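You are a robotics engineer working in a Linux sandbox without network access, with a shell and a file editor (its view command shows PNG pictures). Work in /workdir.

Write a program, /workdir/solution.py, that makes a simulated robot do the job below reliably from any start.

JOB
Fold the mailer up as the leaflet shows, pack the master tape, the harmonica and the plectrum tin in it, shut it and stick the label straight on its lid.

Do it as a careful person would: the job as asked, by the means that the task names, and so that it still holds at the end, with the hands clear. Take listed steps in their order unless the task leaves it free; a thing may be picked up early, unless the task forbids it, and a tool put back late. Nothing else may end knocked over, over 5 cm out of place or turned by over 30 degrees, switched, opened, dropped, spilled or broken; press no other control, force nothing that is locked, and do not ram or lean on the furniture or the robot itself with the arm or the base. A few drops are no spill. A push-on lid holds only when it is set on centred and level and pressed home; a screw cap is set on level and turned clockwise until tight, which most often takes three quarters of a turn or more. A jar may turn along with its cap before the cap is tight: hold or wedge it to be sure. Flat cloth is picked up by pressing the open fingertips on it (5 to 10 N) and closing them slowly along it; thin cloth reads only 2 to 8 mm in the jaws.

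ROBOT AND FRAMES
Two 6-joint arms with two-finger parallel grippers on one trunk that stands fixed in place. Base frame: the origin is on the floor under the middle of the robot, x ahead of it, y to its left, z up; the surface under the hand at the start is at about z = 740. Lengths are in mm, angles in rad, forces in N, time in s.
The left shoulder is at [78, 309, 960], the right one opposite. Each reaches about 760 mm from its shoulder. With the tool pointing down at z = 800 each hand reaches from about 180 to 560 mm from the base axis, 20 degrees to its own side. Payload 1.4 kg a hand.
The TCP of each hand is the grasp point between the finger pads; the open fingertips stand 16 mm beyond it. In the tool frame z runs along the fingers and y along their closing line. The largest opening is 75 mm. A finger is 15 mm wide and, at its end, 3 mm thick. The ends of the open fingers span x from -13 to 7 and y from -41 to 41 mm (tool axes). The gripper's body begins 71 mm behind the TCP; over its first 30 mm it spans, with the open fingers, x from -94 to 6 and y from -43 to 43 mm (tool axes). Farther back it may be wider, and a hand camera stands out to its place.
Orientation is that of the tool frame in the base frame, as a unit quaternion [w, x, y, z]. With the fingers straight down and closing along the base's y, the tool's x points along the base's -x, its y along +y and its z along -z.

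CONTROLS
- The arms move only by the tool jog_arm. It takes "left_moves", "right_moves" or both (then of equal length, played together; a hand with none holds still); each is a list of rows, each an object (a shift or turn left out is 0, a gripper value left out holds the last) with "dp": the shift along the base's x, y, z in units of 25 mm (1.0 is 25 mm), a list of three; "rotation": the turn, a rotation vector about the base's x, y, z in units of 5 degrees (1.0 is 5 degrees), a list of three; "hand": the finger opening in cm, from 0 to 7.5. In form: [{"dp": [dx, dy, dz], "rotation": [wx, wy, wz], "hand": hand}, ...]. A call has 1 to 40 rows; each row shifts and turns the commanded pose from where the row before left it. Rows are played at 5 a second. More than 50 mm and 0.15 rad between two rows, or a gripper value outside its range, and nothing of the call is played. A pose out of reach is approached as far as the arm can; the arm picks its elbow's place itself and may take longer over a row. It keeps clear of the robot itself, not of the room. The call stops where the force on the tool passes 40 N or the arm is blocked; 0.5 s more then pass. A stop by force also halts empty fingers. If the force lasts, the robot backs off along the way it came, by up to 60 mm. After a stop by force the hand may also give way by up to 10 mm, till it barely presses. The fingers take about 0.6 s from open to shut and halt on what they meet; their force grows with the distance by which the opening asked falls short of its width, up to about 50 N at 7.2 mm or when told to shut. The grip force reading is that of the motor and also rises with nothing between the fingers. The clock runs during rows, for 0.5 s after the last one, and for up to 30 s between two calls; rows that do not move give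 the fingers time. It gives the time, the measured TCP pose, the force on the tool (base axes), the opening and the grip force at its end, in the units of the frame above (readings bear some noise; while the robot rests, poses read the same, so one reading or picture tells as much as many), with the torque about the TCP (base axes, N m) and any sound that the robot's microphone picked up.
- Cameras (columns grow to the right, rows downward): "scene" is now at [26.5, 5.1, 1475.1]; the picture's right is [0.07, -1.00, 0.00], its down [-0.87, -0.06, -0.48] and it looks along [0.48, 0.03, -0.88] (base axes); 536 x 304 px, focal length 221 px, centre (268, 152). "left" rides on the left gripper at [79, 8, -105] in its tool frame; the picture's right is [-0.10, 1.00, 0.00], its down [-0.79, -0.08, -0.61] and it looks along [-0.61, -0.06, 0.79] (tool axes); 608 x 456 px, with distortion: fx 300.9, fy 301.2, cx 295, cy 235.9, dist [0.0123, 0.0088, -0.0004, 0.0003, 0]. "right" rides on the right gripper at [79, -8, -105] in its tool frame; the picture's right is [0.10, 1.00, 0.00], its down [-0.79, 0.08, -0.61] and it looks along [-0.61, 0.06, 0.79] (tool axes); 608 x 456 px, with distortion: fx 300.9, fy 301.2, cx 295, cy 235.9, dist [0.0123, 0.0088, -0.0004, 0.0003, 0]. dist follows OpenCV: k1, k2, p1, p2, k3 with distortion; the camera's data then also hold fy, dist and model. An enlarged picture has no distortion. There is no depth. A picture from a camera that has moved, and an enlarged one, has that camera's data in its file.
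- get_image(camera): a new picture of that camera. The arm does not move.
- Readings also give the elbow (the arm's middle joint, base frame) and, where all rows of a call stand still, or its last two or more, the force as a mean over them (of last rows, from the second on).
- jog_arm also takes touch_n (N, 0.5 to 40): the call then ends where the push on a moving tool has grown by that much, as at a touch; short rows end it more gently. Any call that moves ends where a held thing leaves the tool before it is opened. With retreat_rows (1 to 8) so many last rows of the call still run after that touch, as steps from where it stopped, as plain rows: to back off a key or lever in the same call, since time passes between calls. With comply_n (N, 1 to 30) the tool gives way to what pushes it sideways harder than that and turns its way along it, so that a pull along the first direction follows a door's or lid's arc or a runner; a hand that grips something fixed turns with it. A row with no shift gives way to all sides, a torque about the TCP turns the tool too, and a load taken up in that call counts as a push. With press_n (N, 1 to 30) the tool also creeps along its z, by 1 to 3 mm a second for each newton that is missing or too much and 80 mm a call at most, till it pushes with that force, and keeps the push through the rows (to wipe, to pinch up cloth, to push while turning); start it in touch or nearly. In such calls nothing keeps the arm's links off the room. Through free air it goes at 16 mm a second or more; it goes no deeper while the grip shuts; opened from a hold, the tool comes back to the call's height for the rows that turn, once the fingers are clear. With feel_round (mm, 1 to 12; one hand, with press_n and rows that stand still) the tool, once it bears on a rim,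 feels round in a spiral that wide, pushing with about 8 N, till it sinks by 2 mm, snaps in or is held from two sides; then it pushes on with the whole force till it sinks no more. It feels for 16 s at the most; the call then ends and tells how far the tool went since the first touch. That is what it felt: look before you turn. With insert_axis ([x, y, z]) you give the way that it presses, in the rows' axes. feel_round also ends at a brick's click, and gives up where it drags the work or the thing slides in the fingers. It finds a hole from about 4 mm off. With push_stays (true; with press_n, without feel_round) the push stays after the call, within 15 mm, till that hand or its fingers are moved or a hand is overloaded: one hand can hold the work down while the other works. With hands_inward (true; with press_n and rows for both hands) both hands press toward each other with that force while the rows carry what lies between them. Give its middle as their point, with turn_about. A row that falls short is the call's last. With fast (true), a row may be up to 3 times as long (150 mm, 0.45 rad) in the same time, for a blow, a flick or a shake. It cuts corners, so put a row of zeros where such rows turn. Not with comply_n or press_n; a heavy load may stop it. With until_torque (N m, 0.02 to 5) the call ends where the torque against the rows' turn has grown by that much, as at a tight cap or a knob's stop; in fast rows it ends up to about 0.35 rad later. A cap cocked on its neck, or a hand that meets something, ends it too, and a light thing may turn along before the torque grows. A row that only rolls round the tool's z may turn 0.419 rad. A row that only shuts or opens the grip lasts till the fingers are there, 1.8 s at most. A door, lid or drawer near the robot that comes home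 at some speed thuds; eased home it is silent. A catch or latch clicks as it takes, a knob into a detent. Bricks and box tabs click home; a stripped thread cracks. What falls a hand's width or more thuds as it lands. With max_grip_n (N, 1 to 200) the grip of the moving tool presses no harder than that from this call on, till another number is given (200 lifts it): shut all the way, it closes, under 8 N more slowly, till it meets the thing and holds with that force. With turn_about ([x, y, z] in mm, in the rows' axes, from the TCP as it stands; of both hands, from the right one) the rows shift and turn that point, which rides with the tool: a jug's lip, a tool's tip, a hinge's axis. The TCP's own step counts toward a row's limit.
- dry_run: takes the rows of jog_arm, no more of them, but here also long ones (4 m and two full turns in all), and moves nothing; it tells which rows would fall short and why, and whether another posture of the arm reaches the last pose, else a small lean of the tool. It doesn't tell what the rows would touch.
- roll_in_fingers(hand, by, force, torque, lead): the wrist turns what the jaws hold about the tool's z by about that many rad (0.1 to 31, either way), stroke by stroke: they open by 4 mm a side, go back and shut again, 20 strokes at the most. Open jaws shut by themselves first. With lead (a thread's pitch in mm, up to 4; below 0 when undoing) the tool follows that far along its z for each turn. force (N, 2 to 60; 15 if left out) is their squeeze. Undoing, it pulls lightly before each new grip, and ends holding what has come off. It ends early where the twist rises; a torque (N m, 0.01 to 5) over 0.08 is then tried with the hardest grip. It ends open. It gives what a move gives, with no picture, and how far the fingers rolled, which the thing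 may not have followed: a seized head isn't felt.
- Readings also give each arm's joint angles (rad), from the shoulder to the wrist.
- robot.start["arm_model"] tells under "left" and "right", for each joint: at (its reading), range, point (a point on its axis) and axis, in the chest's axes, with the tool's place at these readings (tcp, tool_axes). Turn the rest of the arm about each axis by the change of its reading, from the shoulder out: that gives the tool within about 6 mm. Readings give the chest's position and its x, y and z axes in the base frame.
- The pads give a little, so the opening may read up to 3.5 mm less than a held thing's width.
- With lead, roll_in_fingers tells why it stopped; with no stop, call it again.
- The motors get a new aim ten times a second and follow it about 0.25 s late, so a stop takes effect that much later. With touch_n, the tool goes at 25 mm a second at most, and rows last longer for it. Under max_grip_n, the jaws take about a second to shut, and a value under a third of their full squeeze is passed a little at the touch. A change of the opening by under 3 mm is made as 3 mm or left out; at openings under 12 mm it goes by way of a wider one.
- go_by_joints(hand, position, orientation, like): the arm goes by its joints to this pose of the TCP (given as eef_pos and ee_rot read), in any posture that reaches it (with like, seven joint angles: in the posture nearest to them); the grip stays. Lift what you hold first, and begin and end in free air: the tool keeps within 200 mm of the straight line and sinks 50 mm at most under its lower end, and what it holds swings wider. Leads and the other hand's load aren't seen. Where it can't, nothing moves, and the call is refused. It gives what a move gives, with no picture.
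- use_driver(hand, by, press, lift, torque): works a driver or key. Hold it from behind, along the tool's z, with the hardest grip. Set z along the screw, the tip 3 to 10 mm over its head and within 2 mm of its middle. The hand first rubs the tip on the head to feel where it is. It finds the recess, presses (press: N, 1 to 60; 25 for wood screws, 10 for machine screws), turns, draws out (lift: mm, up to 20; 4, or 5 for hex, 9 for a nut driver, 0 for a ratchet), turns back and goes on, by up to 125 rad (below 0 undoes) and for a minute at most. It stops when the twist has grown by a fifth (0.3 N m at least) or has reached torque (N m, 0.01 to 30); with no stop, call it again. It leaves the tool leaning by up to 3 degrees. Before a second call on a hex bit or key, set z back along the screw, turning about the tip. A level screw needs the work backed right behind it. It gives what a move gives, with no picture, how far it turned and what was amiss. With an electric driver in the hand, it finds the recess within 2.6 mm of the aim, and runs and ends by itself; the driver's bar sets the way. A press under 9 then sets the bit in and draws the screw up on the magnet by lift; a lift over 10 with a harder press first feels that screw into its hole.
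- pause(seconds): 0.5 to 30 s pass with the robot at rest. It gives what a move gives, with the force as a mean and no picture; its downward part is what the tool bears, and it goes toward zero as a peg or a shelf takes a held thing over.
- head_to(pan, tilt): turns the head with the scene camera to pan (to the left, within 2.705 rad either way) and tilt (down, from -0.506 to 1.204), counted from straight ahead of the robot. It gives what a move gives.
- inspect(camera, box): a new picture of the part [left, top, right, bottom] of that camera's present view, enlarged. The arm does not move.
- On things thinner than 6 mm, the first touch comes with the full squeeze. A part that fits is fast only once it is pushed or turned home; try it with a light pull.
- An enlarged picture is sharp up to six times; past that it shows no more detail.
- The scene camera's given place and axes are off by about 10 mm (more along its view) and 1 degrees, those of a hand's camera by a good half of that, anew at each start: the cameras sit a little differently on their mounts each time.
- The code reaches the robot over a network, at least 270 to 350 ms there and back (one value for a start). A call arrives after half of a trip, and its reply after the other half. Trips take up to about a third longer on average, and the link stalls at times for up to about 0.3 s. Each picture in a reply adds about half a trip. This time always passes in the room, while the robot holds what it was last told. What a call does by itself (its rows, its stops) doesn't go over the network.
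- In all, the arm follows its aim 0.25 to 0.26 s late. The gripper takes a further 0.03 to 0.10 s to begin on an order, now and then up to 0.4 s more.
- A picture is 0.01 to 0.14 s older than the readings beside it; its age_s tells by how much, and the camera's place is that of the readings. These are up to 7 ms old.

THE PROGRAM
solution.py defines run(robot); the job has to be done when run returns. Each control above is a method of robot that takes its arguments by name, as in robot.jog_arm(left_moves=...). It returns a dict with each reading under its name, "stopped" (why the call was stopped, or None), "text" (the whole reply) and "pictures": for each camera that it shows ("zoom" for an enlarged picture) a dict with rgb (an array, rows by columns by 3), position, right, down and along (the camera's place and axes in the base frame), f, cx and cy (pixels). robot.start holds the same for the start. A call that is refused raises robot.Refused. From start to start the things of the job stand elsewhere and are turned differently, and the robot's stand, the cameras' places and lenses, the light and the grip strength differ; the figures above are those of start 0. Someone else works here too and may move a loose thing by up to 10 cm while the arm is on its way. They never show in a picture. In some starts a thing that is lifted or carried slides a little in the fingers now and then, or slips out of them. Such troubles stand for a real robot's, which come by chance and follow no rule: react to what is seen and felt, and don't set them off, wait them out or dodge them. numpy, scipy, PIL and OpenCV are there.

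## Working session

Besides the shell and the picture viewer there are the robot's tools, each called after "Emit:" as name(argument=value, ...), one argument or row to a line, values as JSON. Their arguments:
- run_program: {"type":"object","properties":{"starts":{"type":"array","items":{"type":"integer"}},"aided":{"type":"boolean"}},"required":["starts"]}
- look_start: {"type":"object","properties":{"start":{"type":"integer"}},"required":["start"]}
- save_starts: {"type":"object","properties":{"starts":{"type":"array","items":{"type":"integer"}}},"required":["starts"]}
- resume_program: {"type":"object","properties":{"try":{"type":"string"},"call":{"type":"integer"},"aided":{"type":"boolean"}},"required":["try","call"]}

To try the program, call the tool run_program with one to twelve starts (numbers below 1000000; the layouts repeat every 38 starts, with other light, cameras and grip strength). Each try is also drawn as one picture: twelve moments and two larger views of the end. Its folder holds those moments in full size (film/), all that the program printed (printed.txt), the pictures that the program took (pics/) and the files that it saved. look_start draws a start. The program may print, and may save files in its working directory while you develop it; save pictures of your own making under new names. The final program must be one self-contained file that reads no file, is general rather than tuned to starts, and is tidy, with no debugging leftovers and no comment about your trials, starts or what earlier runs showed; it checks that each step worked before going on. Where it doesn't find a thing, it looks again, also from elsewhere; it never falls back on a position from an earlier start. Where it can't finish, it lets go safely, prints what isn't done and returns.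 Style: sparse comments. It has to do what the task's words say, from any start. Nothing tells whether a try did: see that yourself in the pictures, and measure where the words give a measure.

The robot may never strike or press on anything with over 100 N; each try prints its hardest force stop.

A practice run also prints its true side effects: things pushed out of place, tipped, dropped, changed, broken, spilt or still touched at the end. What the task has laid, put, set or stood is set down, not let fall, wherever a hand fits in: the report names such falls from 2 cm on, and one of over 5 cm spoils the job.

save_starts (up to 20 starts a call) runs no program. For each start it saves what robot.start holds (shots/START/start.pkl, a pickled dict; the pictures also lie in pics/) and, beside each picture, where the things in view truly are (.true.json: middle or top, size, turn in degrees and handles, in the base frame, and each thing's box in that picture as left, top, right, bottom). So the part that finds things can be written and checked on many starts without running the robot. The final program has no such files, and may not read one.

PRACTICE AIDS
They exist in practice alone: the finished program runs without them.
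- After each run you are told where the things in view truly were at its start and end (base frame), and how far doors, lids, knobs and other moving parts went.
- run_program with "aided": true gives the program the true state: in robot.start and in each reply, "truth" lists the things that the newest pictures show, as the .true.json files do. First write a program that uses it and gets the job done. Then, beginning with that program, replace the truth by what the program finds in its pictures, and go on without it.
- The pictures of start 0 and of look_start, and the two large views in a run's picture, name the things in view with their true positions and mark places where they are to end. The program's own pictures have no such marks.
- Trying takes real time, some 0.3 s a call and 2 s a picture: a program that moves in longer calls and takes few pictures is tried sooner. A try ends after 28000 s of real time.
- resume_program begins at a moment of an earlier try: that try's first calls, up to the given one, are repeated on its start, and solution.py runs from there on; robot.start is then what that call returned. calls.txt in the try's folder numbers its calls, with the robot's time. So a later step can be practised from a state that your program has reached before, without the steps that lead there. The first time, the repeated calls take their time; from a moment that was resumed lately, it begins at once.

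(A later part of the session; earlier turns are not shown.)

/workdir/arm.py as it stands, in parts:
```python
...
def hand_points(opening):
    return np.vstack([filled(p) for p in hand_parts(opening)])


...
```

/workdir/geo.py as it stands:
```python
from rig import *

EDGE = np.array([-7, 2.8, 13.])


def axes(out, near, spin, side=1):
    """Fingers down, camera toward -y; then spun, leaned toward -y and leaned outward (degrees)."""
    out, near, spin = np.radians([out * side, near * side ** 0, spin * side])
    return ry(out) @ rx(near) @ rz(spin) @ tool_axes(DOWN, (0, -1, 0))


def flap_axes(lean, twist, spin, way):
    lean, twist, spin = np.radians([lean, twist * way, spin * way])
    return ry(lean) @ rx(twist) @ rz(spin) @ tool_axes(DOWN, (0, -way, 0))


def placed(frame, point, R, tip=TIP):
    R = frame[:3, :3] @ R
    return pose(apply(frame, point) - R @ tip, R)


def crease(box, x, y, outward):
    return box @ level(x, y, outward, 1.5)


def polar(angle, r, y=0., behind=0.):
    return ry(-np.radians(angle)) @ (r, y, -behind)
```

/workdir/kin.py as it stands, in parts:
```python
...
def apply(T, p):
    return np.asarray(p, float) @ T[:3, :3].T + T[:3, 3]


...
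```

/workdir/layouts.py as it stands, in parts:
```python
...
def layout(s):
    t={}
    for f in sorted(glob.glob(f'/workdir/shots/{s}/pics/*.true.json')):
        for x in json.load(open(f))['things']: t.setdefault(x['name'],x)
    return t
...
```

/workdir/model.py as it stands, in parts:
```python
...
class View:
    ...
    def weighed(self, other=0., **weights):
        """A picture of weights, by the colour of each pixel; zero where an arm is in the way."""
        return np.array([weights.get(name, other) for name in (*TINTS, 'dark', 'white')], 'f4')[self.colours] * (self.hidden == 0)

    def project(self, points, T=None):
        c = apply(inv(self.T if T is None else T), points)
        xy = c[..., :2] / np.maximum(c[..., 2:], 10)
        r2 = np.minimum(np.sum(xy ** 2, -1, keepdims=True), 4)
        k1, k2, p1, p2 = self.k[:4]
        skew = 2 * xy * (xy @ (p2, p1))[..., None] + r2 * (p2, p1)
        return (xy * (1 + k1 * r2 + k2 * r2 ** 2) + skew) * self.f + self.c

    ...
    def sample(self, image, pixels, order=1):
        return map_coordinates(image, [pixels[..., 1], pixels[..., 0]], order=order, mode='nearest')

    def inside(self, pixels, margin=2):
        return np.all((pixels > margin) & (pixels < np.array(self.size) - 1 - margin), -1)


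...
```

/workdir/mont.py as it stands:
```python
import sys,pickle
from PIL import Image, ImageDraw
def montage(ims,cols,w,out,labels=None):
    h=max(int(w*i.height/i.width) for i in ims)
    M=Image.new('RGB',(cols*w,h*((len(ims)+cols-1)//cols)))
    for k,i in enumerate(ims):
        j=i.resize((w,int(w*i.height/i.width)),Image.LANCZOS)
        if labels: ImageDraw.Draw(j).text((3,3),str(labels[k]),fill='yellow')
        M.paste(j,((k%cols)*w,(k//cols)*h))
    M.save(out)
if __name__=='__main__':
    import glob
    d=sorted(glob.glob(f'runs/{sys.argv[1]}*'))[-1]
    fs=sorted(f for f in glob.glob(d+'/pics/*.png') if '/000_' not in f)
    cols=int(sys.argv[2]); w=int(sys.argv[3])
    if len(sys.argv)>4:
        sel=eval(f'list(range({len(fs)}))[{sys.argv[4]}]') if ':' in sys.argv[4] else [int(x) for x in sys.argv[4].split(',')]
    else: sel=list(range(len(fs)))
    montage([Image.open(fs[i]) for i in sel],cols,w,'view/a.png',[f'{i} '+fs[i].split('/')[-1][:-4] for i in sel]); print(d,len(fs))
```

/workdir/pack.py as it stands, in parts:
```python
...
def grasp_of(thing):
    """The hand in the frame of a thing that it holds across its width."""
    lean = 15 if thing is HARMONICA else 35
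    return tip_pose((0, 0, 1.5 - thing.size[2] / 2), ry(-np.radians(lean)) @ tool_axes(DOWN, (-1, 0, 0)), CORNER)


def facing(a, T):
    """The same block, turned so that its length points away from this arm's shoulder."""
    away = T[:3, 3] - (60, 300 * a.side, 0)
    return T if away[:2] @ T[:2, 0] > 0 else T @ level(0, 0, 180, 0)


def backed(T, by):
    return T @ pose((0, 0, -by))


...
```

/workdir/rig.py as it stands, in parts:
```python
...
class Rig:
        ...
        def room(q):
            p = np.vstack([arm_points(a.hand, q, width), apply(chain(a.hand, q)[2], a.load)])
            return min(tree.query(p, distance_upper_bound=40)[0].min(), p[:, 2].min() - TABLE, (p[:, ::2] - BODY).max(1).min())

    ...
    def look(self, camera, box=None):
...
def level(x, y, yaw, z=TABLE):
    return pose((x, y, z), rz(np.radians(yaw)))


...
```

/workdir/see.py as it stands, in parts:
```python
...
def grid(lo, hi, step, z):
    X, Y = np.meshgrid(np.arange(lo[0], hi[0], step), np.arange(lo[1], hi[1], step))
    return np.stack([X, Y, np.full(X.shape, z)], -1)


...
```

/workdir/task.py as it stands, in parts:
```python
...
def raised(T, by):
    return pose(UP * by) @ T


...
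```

```bash
cd /workdir && cat > t7.py <<'E'
from layouts import *
from label import *
class A: side=-1; hand='right'
def q_ok(T,o=75):
    q,mg=ik('right',T); h=apply(T,hand_points(o))
    return np.degrees(mg),(h[:,::2]-BODY).max(1).min()
for s in range(38):
    t=layout(s); o=f'{s:2d}'
    for th in (TAPE,TIN,HARMONICA):
        if th.name not in t: o+=' | -'; continue
        T=level(*t[th.name]['centre'][:2],t[th.name]['yaw'],t[th.name]['centre'][2]); r=[]
        for f in (0,180):
            G=facing(A,T)@level(0,0,f,0)@grasp_of(th); v=np.min([q_ok(G),q_ok(backed(G,75)),q_ok(raised(G,45))],0); r.append(f'{v[0]:4.0f},{min(v[1],99):3.0f}')
        o+=f" | {T[:2,3].round().astype(int)} r{np.hypot(T[0,3]-60,T[1,3]+300):.0f} "+' '.join(r)
    print(o,'tray' if 'purple post tray' in t else '', 'feed' if 'label feeder' in t else '')
E
python3 t7.py; python3 -c "
import pickle
for s in range(0,38,3):
    st=pickle.load(open(f'shots/{s}/start.pkl','rb')); print(s,st['left_eef_pos'],st['right_eef_pos'],st['head pan, tilt'] if 'head pan, tilt' in st else [k for k in st if 'head' in k])
"
```

```text
 0 | [ 385 -328] r326   29, 99  -13, 99 | [ 563 -289] r503   28, 99  -18, 99 | [ 478 -308] r418   35, 99   16, 99 tray feed
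 1 | [ 421 -339] r363   28, 99   -9, 99 | [ 585 -420] r539   -6, 99  -23, 99 | [ 507 -382] r454   33, 99    5, 99 tray feed
 2 | [ 493 -308] r433   18, 99    5, 99 | [ 313 -277] r254   10, 86   -8, 90 | [ 398 -292] r338   41, 99    9, 99 tray 
 3 | [ 324 -187] r287   16,-14  -54, 99 | [ 344 -369] r292   20, -1  -46, 99 | [ 335 -283] r276   37, 43  -61, 99  
 4 | [ 472 -428] r431   55, 99  -39, 99 | [ 428 -251] r371   33, 73  -54, 99 | [ 449 -335] r391   55, 99  -48, 99 tray feed
 5 | [ 489 -476] r464   54, 99  -60, 99 | [ 558 -307] r498   65, 99  -56, 99 | [ 525 -387] r473   44, 99  -48, 99  
 6 | [ 446 -345] r389   49, 99  -33, 99 | [ 300 -455] r286   15, -1  -54, 68 | [ 370 -403] r327   51, 99  -26, 99 tray 
 7 | [ 513 -234] r458   21, 99    4, 99 | [ 330 -227] r280   15, 99   -8, 99 | [ 417 -230] r364   43, 99    8, 99 tray 
 8 | [ 584 -497] r560   -2, 99  -46, 99 | [ 447 -376] r394   38, 99  -14, 99 | [ 512 -434] r471   33, 99   -3, 99  
 9 | [ 389 -382] r339   15, 99   -0, 99 | [ 570 -413] r522    7, 99  -17, 99 | [ 484 -398] r435   26, 99   24, 99  
10 | [ 437 -496] r425   57, 99  -34, 99 | [ 610 -438] r567   38, 99  -72, 99 | [ 528 -465] r496   30, 99   -8, 99 tray 
11 | [ 346 -312] r286   10, 99   -3, 99 | [ 525 -352] r468   13, 99   12, 99 | [ 440 -333] r381   37, 99   14, 99  
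12 | [ 720 -288] r660  -59, 99  -91, 99 | [ 539 -318] r479   33, 99  -17, 99 | [ 625 -304] r565  -18, 99  -22, 99  
13 | [ 541 -392] r490   21, 99  -13, 99 | [ 358 -380] r309   24, 99  -11, 99 | [ 445 -386] r394   30, 99   20, 99  
14 | [ 443 -218] r392   23, 99   -3, 99 | [ 272 -283] r213   19,  9  -21, 39 | [ 353 -252] r297   32, 99   16, 99  
15 | [ 578 -448] r539   16, 99  -34, 99 | [ 395 -439] r363   38, 99  -16, 99 | [ 482 -443] r446   31, 99   13, 99 tray feed
16 | [ 370 -368] r317   25, 99  -11, 99 | [ 552 -361] r496   27, 99  -16, 99 | [ 465 -364] r410   33, 99   18, 99 tray 
17 | [ 383 -261] r325   24, 99   -9, 99 | [ 562 -297] r502   12, 99  -11, 99 | [ 477 -280] r417   38, 99    6, 99  
18 | [ 343 -280] r284   18, 99  -10, 99 | [ 521 -322] r462   17, 99    7, 99 | [ 436 -302] r376   42, 99    8, 99 tray 
19 | [ 313 -231] r262   24, 55  -31, 81 | [ 476 -314] r416   33, 99   -9, 99 | [ 398 -275] r339   51, 99  -11, 99 tray 
20 | [ 594 -345] r536   49, 99  -54, 99 | [ 436 -438] r401   47, 99  -39, 99 | [ 511 -394] r461   38, 99  -13, 99 tray feed
21 | [ 550 -368] r495    5, 99    2, 99 | [ 369 -336] r311    8, 99    3, 99 | [ 455 -352] r398   32, 99   19, 99 tray feed
22 | [ 716 -337] r657  -33, 99 -119, 99 | [ 552 -420] r506   61, 99  -46, 99 | [ 630 -381] r576  -17, 99  -34, 99  
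23 | [ 397 -381] r347   19, 99   -3, 99 | [ 578 -401] r528   10, 99  -23, 99 | [ 492 -392] r442   28, 99   23, 99 tray feed
24 | [ 350 -380] r301   37, 99  -23, 99 | [ 529 -341] r471   40, 99  -20, 99 | [ 444 -359] r389   41, 99    8, 99 tray feed
25 | [ 445 -422] r404   43, 99  -17, 99 | [ 627 -399] r576   -4, 99  -60, 99 | [ 540 -410] r492   23, 99    8, 99 tray 
26 | [ 437 -327] r378   29, 99   -8, 99 | - | [ 531 -309] r471   25, 99   18, 99 tray feed
27 | [ 295 -419] r263   19, 34  -39, 63 | [ 464 -350] r407   53, 99  -23, 99 | [ 384 -383] r334   51, 99   -8, 99  
28 | [ 292 -160] r271   11,-19  -58, 71 | [ 360 -330] r301   25, 14  -41, 99 | [ 328 -249] r273   36, 43  -55, 78 tray 
29 | [ 573 -466] r539  -11, 99  -19, 99 | [ 406 -391] r358   12, 99    5, 99 | [ 485 -427] r444   32, 99   14, 99  
30 | [ 462 -276] r403   36, 99  -12, 99 | [ 293 -345] r237   19, 23  -31, 60 | [ 373 -312] r313   46, 99    4, 99 tray 
31 | [ 511 -360] r455   57, 99  -25, 99 | [ 390 -223] r339   33, 82  -40, 99 | [ 448 -288] r388   52, 99  -28, 99 tray 
32 | [ 357 -427] r323   12, 99    1, 99 | [ 528 -492] r506   13, 99  -11, 99 | [ 447 -461] r419   28, 99   23, 99 tray feed
33 | [ 599 -535] r588  -33, 99  -42, 99 | [ 441 -443] r407   14, 99    6, 99 | [ 516 -487] r493   21, 99   10, 99 tray feed
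34 | [ 477 -235] r422   44, 99  -59, 99 | [ 507 -416] r462   61, 99  -41, 99 | [ 493 -330] r434   50, 99  -53, 99  
35 | [ 528 -432] r486   55, 99  -29, 99 | [ 354 -487] r348   35, 96  -40, 99 | [ 437 -461] r410   45, 99  -12, 99 tray feed
36 | [ 354 -331] r296   16, 99   -6, 99 | [ 537 -325] r478   25, 99  -14, 99 | [ 450 -328] r391   27, 99   23, 99  
37 | [ 409 -450] r380   39, 99  -16, 99 | [ 592 -452] r553   19, 99  -46, 99 | [ 505 -451] r470   28, 99   12, 99 tray 
0 [281.7, 428.0, 953.6] [236.8, -491.3, 973.9] [0.07, 1.066]
3 [344.1, 192.1, 955.7] [302.8, -136.3, 990.2] [0.045, 1.201]
6 [273.8, -2.2, 958.6] [276.6, -280.8, 954.6] [-0.162, 1.091]
9 [268.0, 56.4, 956.7] [343.0, -192.4, 955.8] [0.038, 1.018]
12 [322.9, 85.7, 956.6] [313.1, -534.6, 957.3] [0.047, 0.923]
15 [302.6, 391.5, 953.1] [198.5, -516.4, 1018.8] [0.023, 1.201]
18 [322.9, 79.0, 957.5] [349.7, -180.5, 955.9] [-0.103, 1.201]
21 [293.8, 408.6, 951.0] [263.3, -581.0, 957.1] [0.244, 0.885]
24 [293.2, 409.3, 953.1] [220.6, -508.2, 976.0] [-0.065, 0.96]
27 [272.0, 21.4, 957.3] [243.8, -593.6, 955.4] [-0.03, 1.005]
30 [265.1, 71.8, 978.6] [311.1, -241.2, 979.9] [0.225, 1.07]
33 [310.5, 365.1, 954.3] [210.2, -612.8, 955.6] [-0.171, 1.028]
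36 [324.6, 81.2, 956.4] [235.6, -491.7, 982.1] [-0.089, 1.089]
```

```bash
cd /workdir && ls runs/063_start21 runs/063_start21/film | head -40; python3 - <<'E'
from PIL import Image
import glob
from mont import montage
ims=[Image.open(f'shots/{s}/pics/'+sorted(__import__('os').listdir(f'shots/{s}/pics'))[0].split('_')[0]+'_scene.png') for s in (6,20,18)]
fs=sorted(glob.glob('runs/063_start21/film/*'))
ims.append(Image.open(fs[-1]))
montage(ims,2,900,'view/a.png')
E
```

```text
runs/063_start21:
calls.txt
film
film.png
log.txt
pics
printed.txt
rec.pkl
solution.py
views.pkl

runs/063_start21/film:
00_700s.png
01_700s.png
02_738s.png
03_738s.png
04_738s.png
05_738s.png
06_778s.png
07_778s.png
08_778s.png
09_778s.png
10_814s.png
11_814s.png
```

View /workdir/view/a.png

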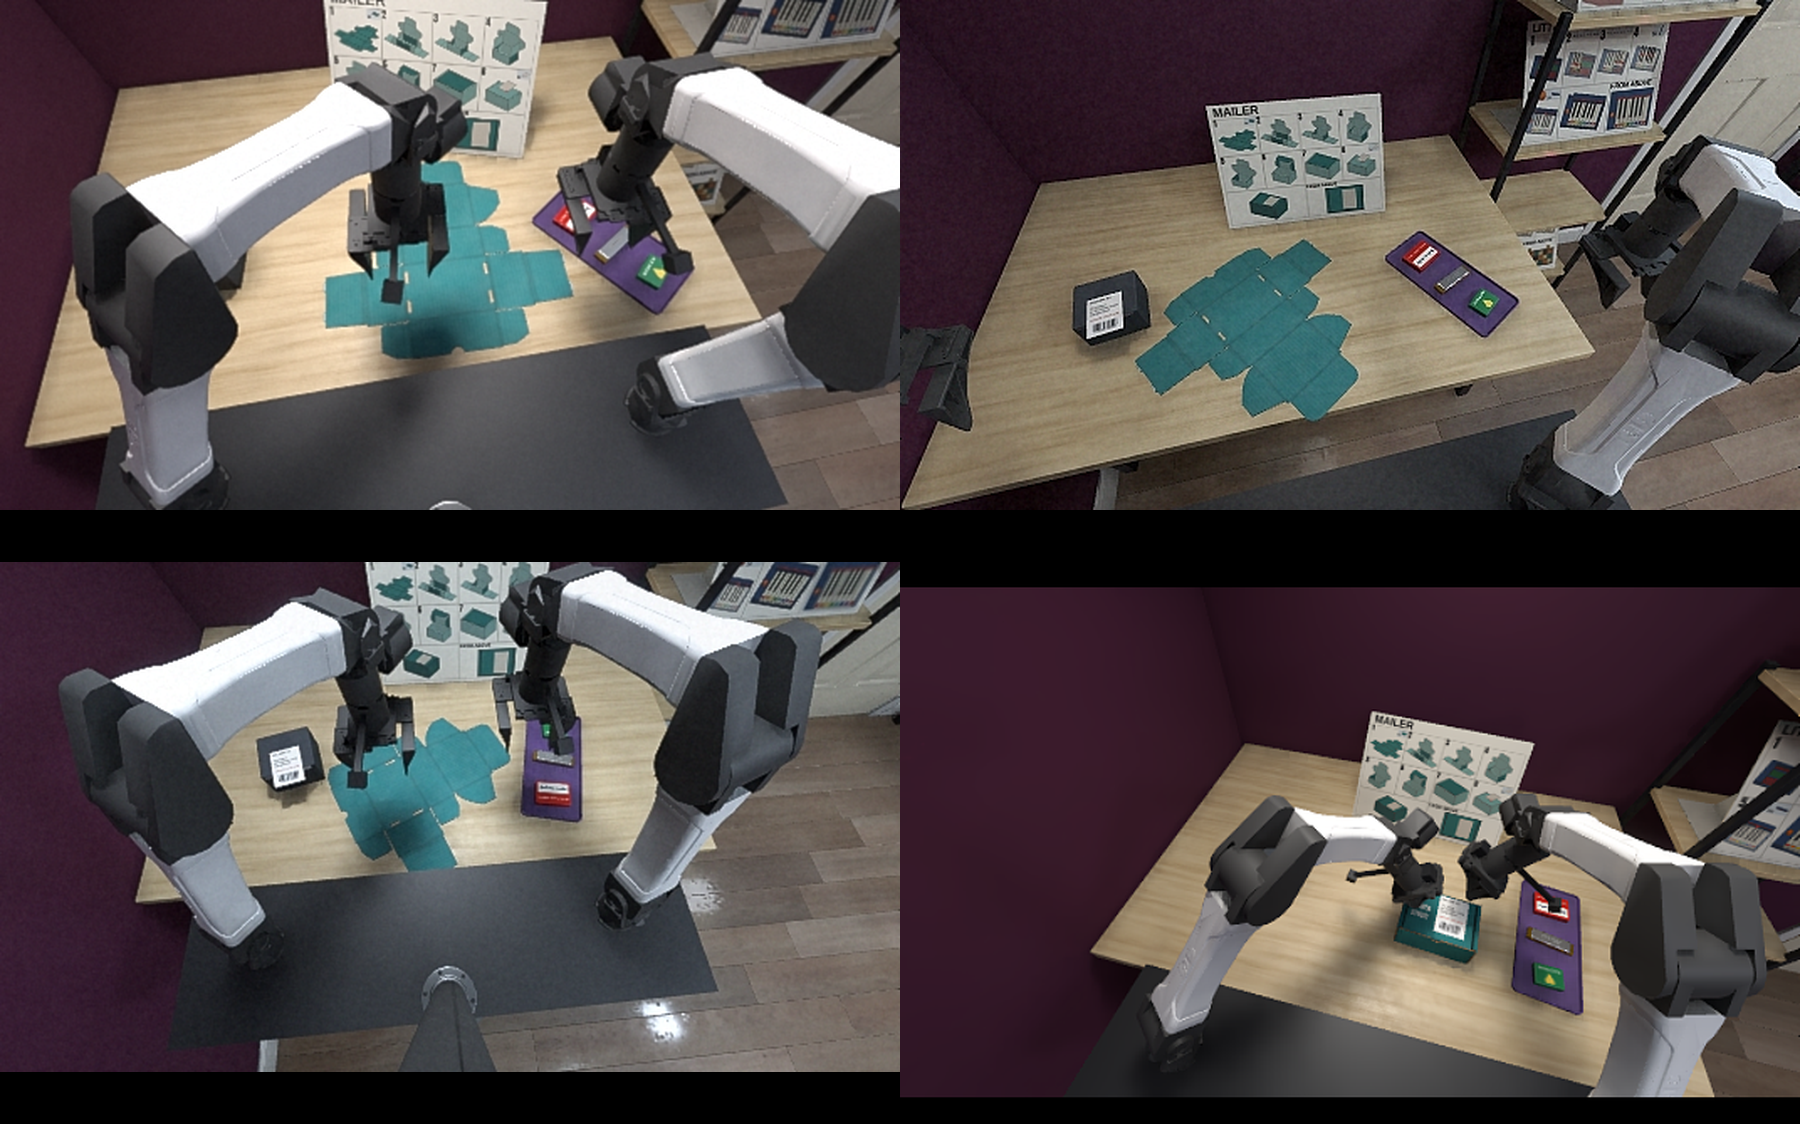

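```bash
cd /workdir
cat > c3.py <<'E'
from layouts import *
from see import *
class FakeRobot:
    def __init__(s,st): s.start=st
    def get_image(s,camera): return {'pictures':{camera:s.start['pictures'][camera]}}
def start_view(s):
    st=pickle.load(open(f'shots/{s}/start.pkl','rb')); g=Rig(FakeRobot(st)); return g,g.look('scene')
def largest(mask,size):
    mask=cv2.morphologyEx(mask.astype('u1'),cv2.MORPH_OPEN,np.ones((size,size)))
    n,parts,stats,_=cv2.connectedComponentsWithStats(mask)
    return (parts==1+stats[1:,4].argmax()) if n>1 else mask>0
if __name__=='__main__':
  tiles=[]
  for s in range(0,38,2):
    g,v=start_view(s); P=grid((50,-1000),(1300,1000),10,TABLE); uv=v.project(P); ins=v.inside(uv)
    tint=v.tint-v.wood
    wood=(np.abs(tint[...,0])<.14)&(np.abs(tint[...,1])<.035)&(tint[...,2]>-.45)
    W=(v.sample(wood.astype('f4'),uv)>.5)&ins
    Wh=(v.sample(v.weighed(white=1),uv)>.5)&ins
    im=cv2.remap(v.rgb,uv[...,0].astype('f4'),uv[...,1].astype('f4'),cv2.INTER_LINEAR)
    o=im.copy(); o[W]=(255,255,0); o[Wh]=(255,0,0)
    tiles.append(np.vstack([x.transpose(1,0,2)[::-1,::-1] for x in (im,o)]))
  tiles+=[tiles[0]*0]
  cv2.imwrite('view/a.png',cv2.resize(np.vstack([np.hstack(tiles[i:i+7]) for i in (0,7)]),None,fx=1.3,fy=1.3)[...,::-1])
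E
python3 c3.py
```

```text
(no output)
```

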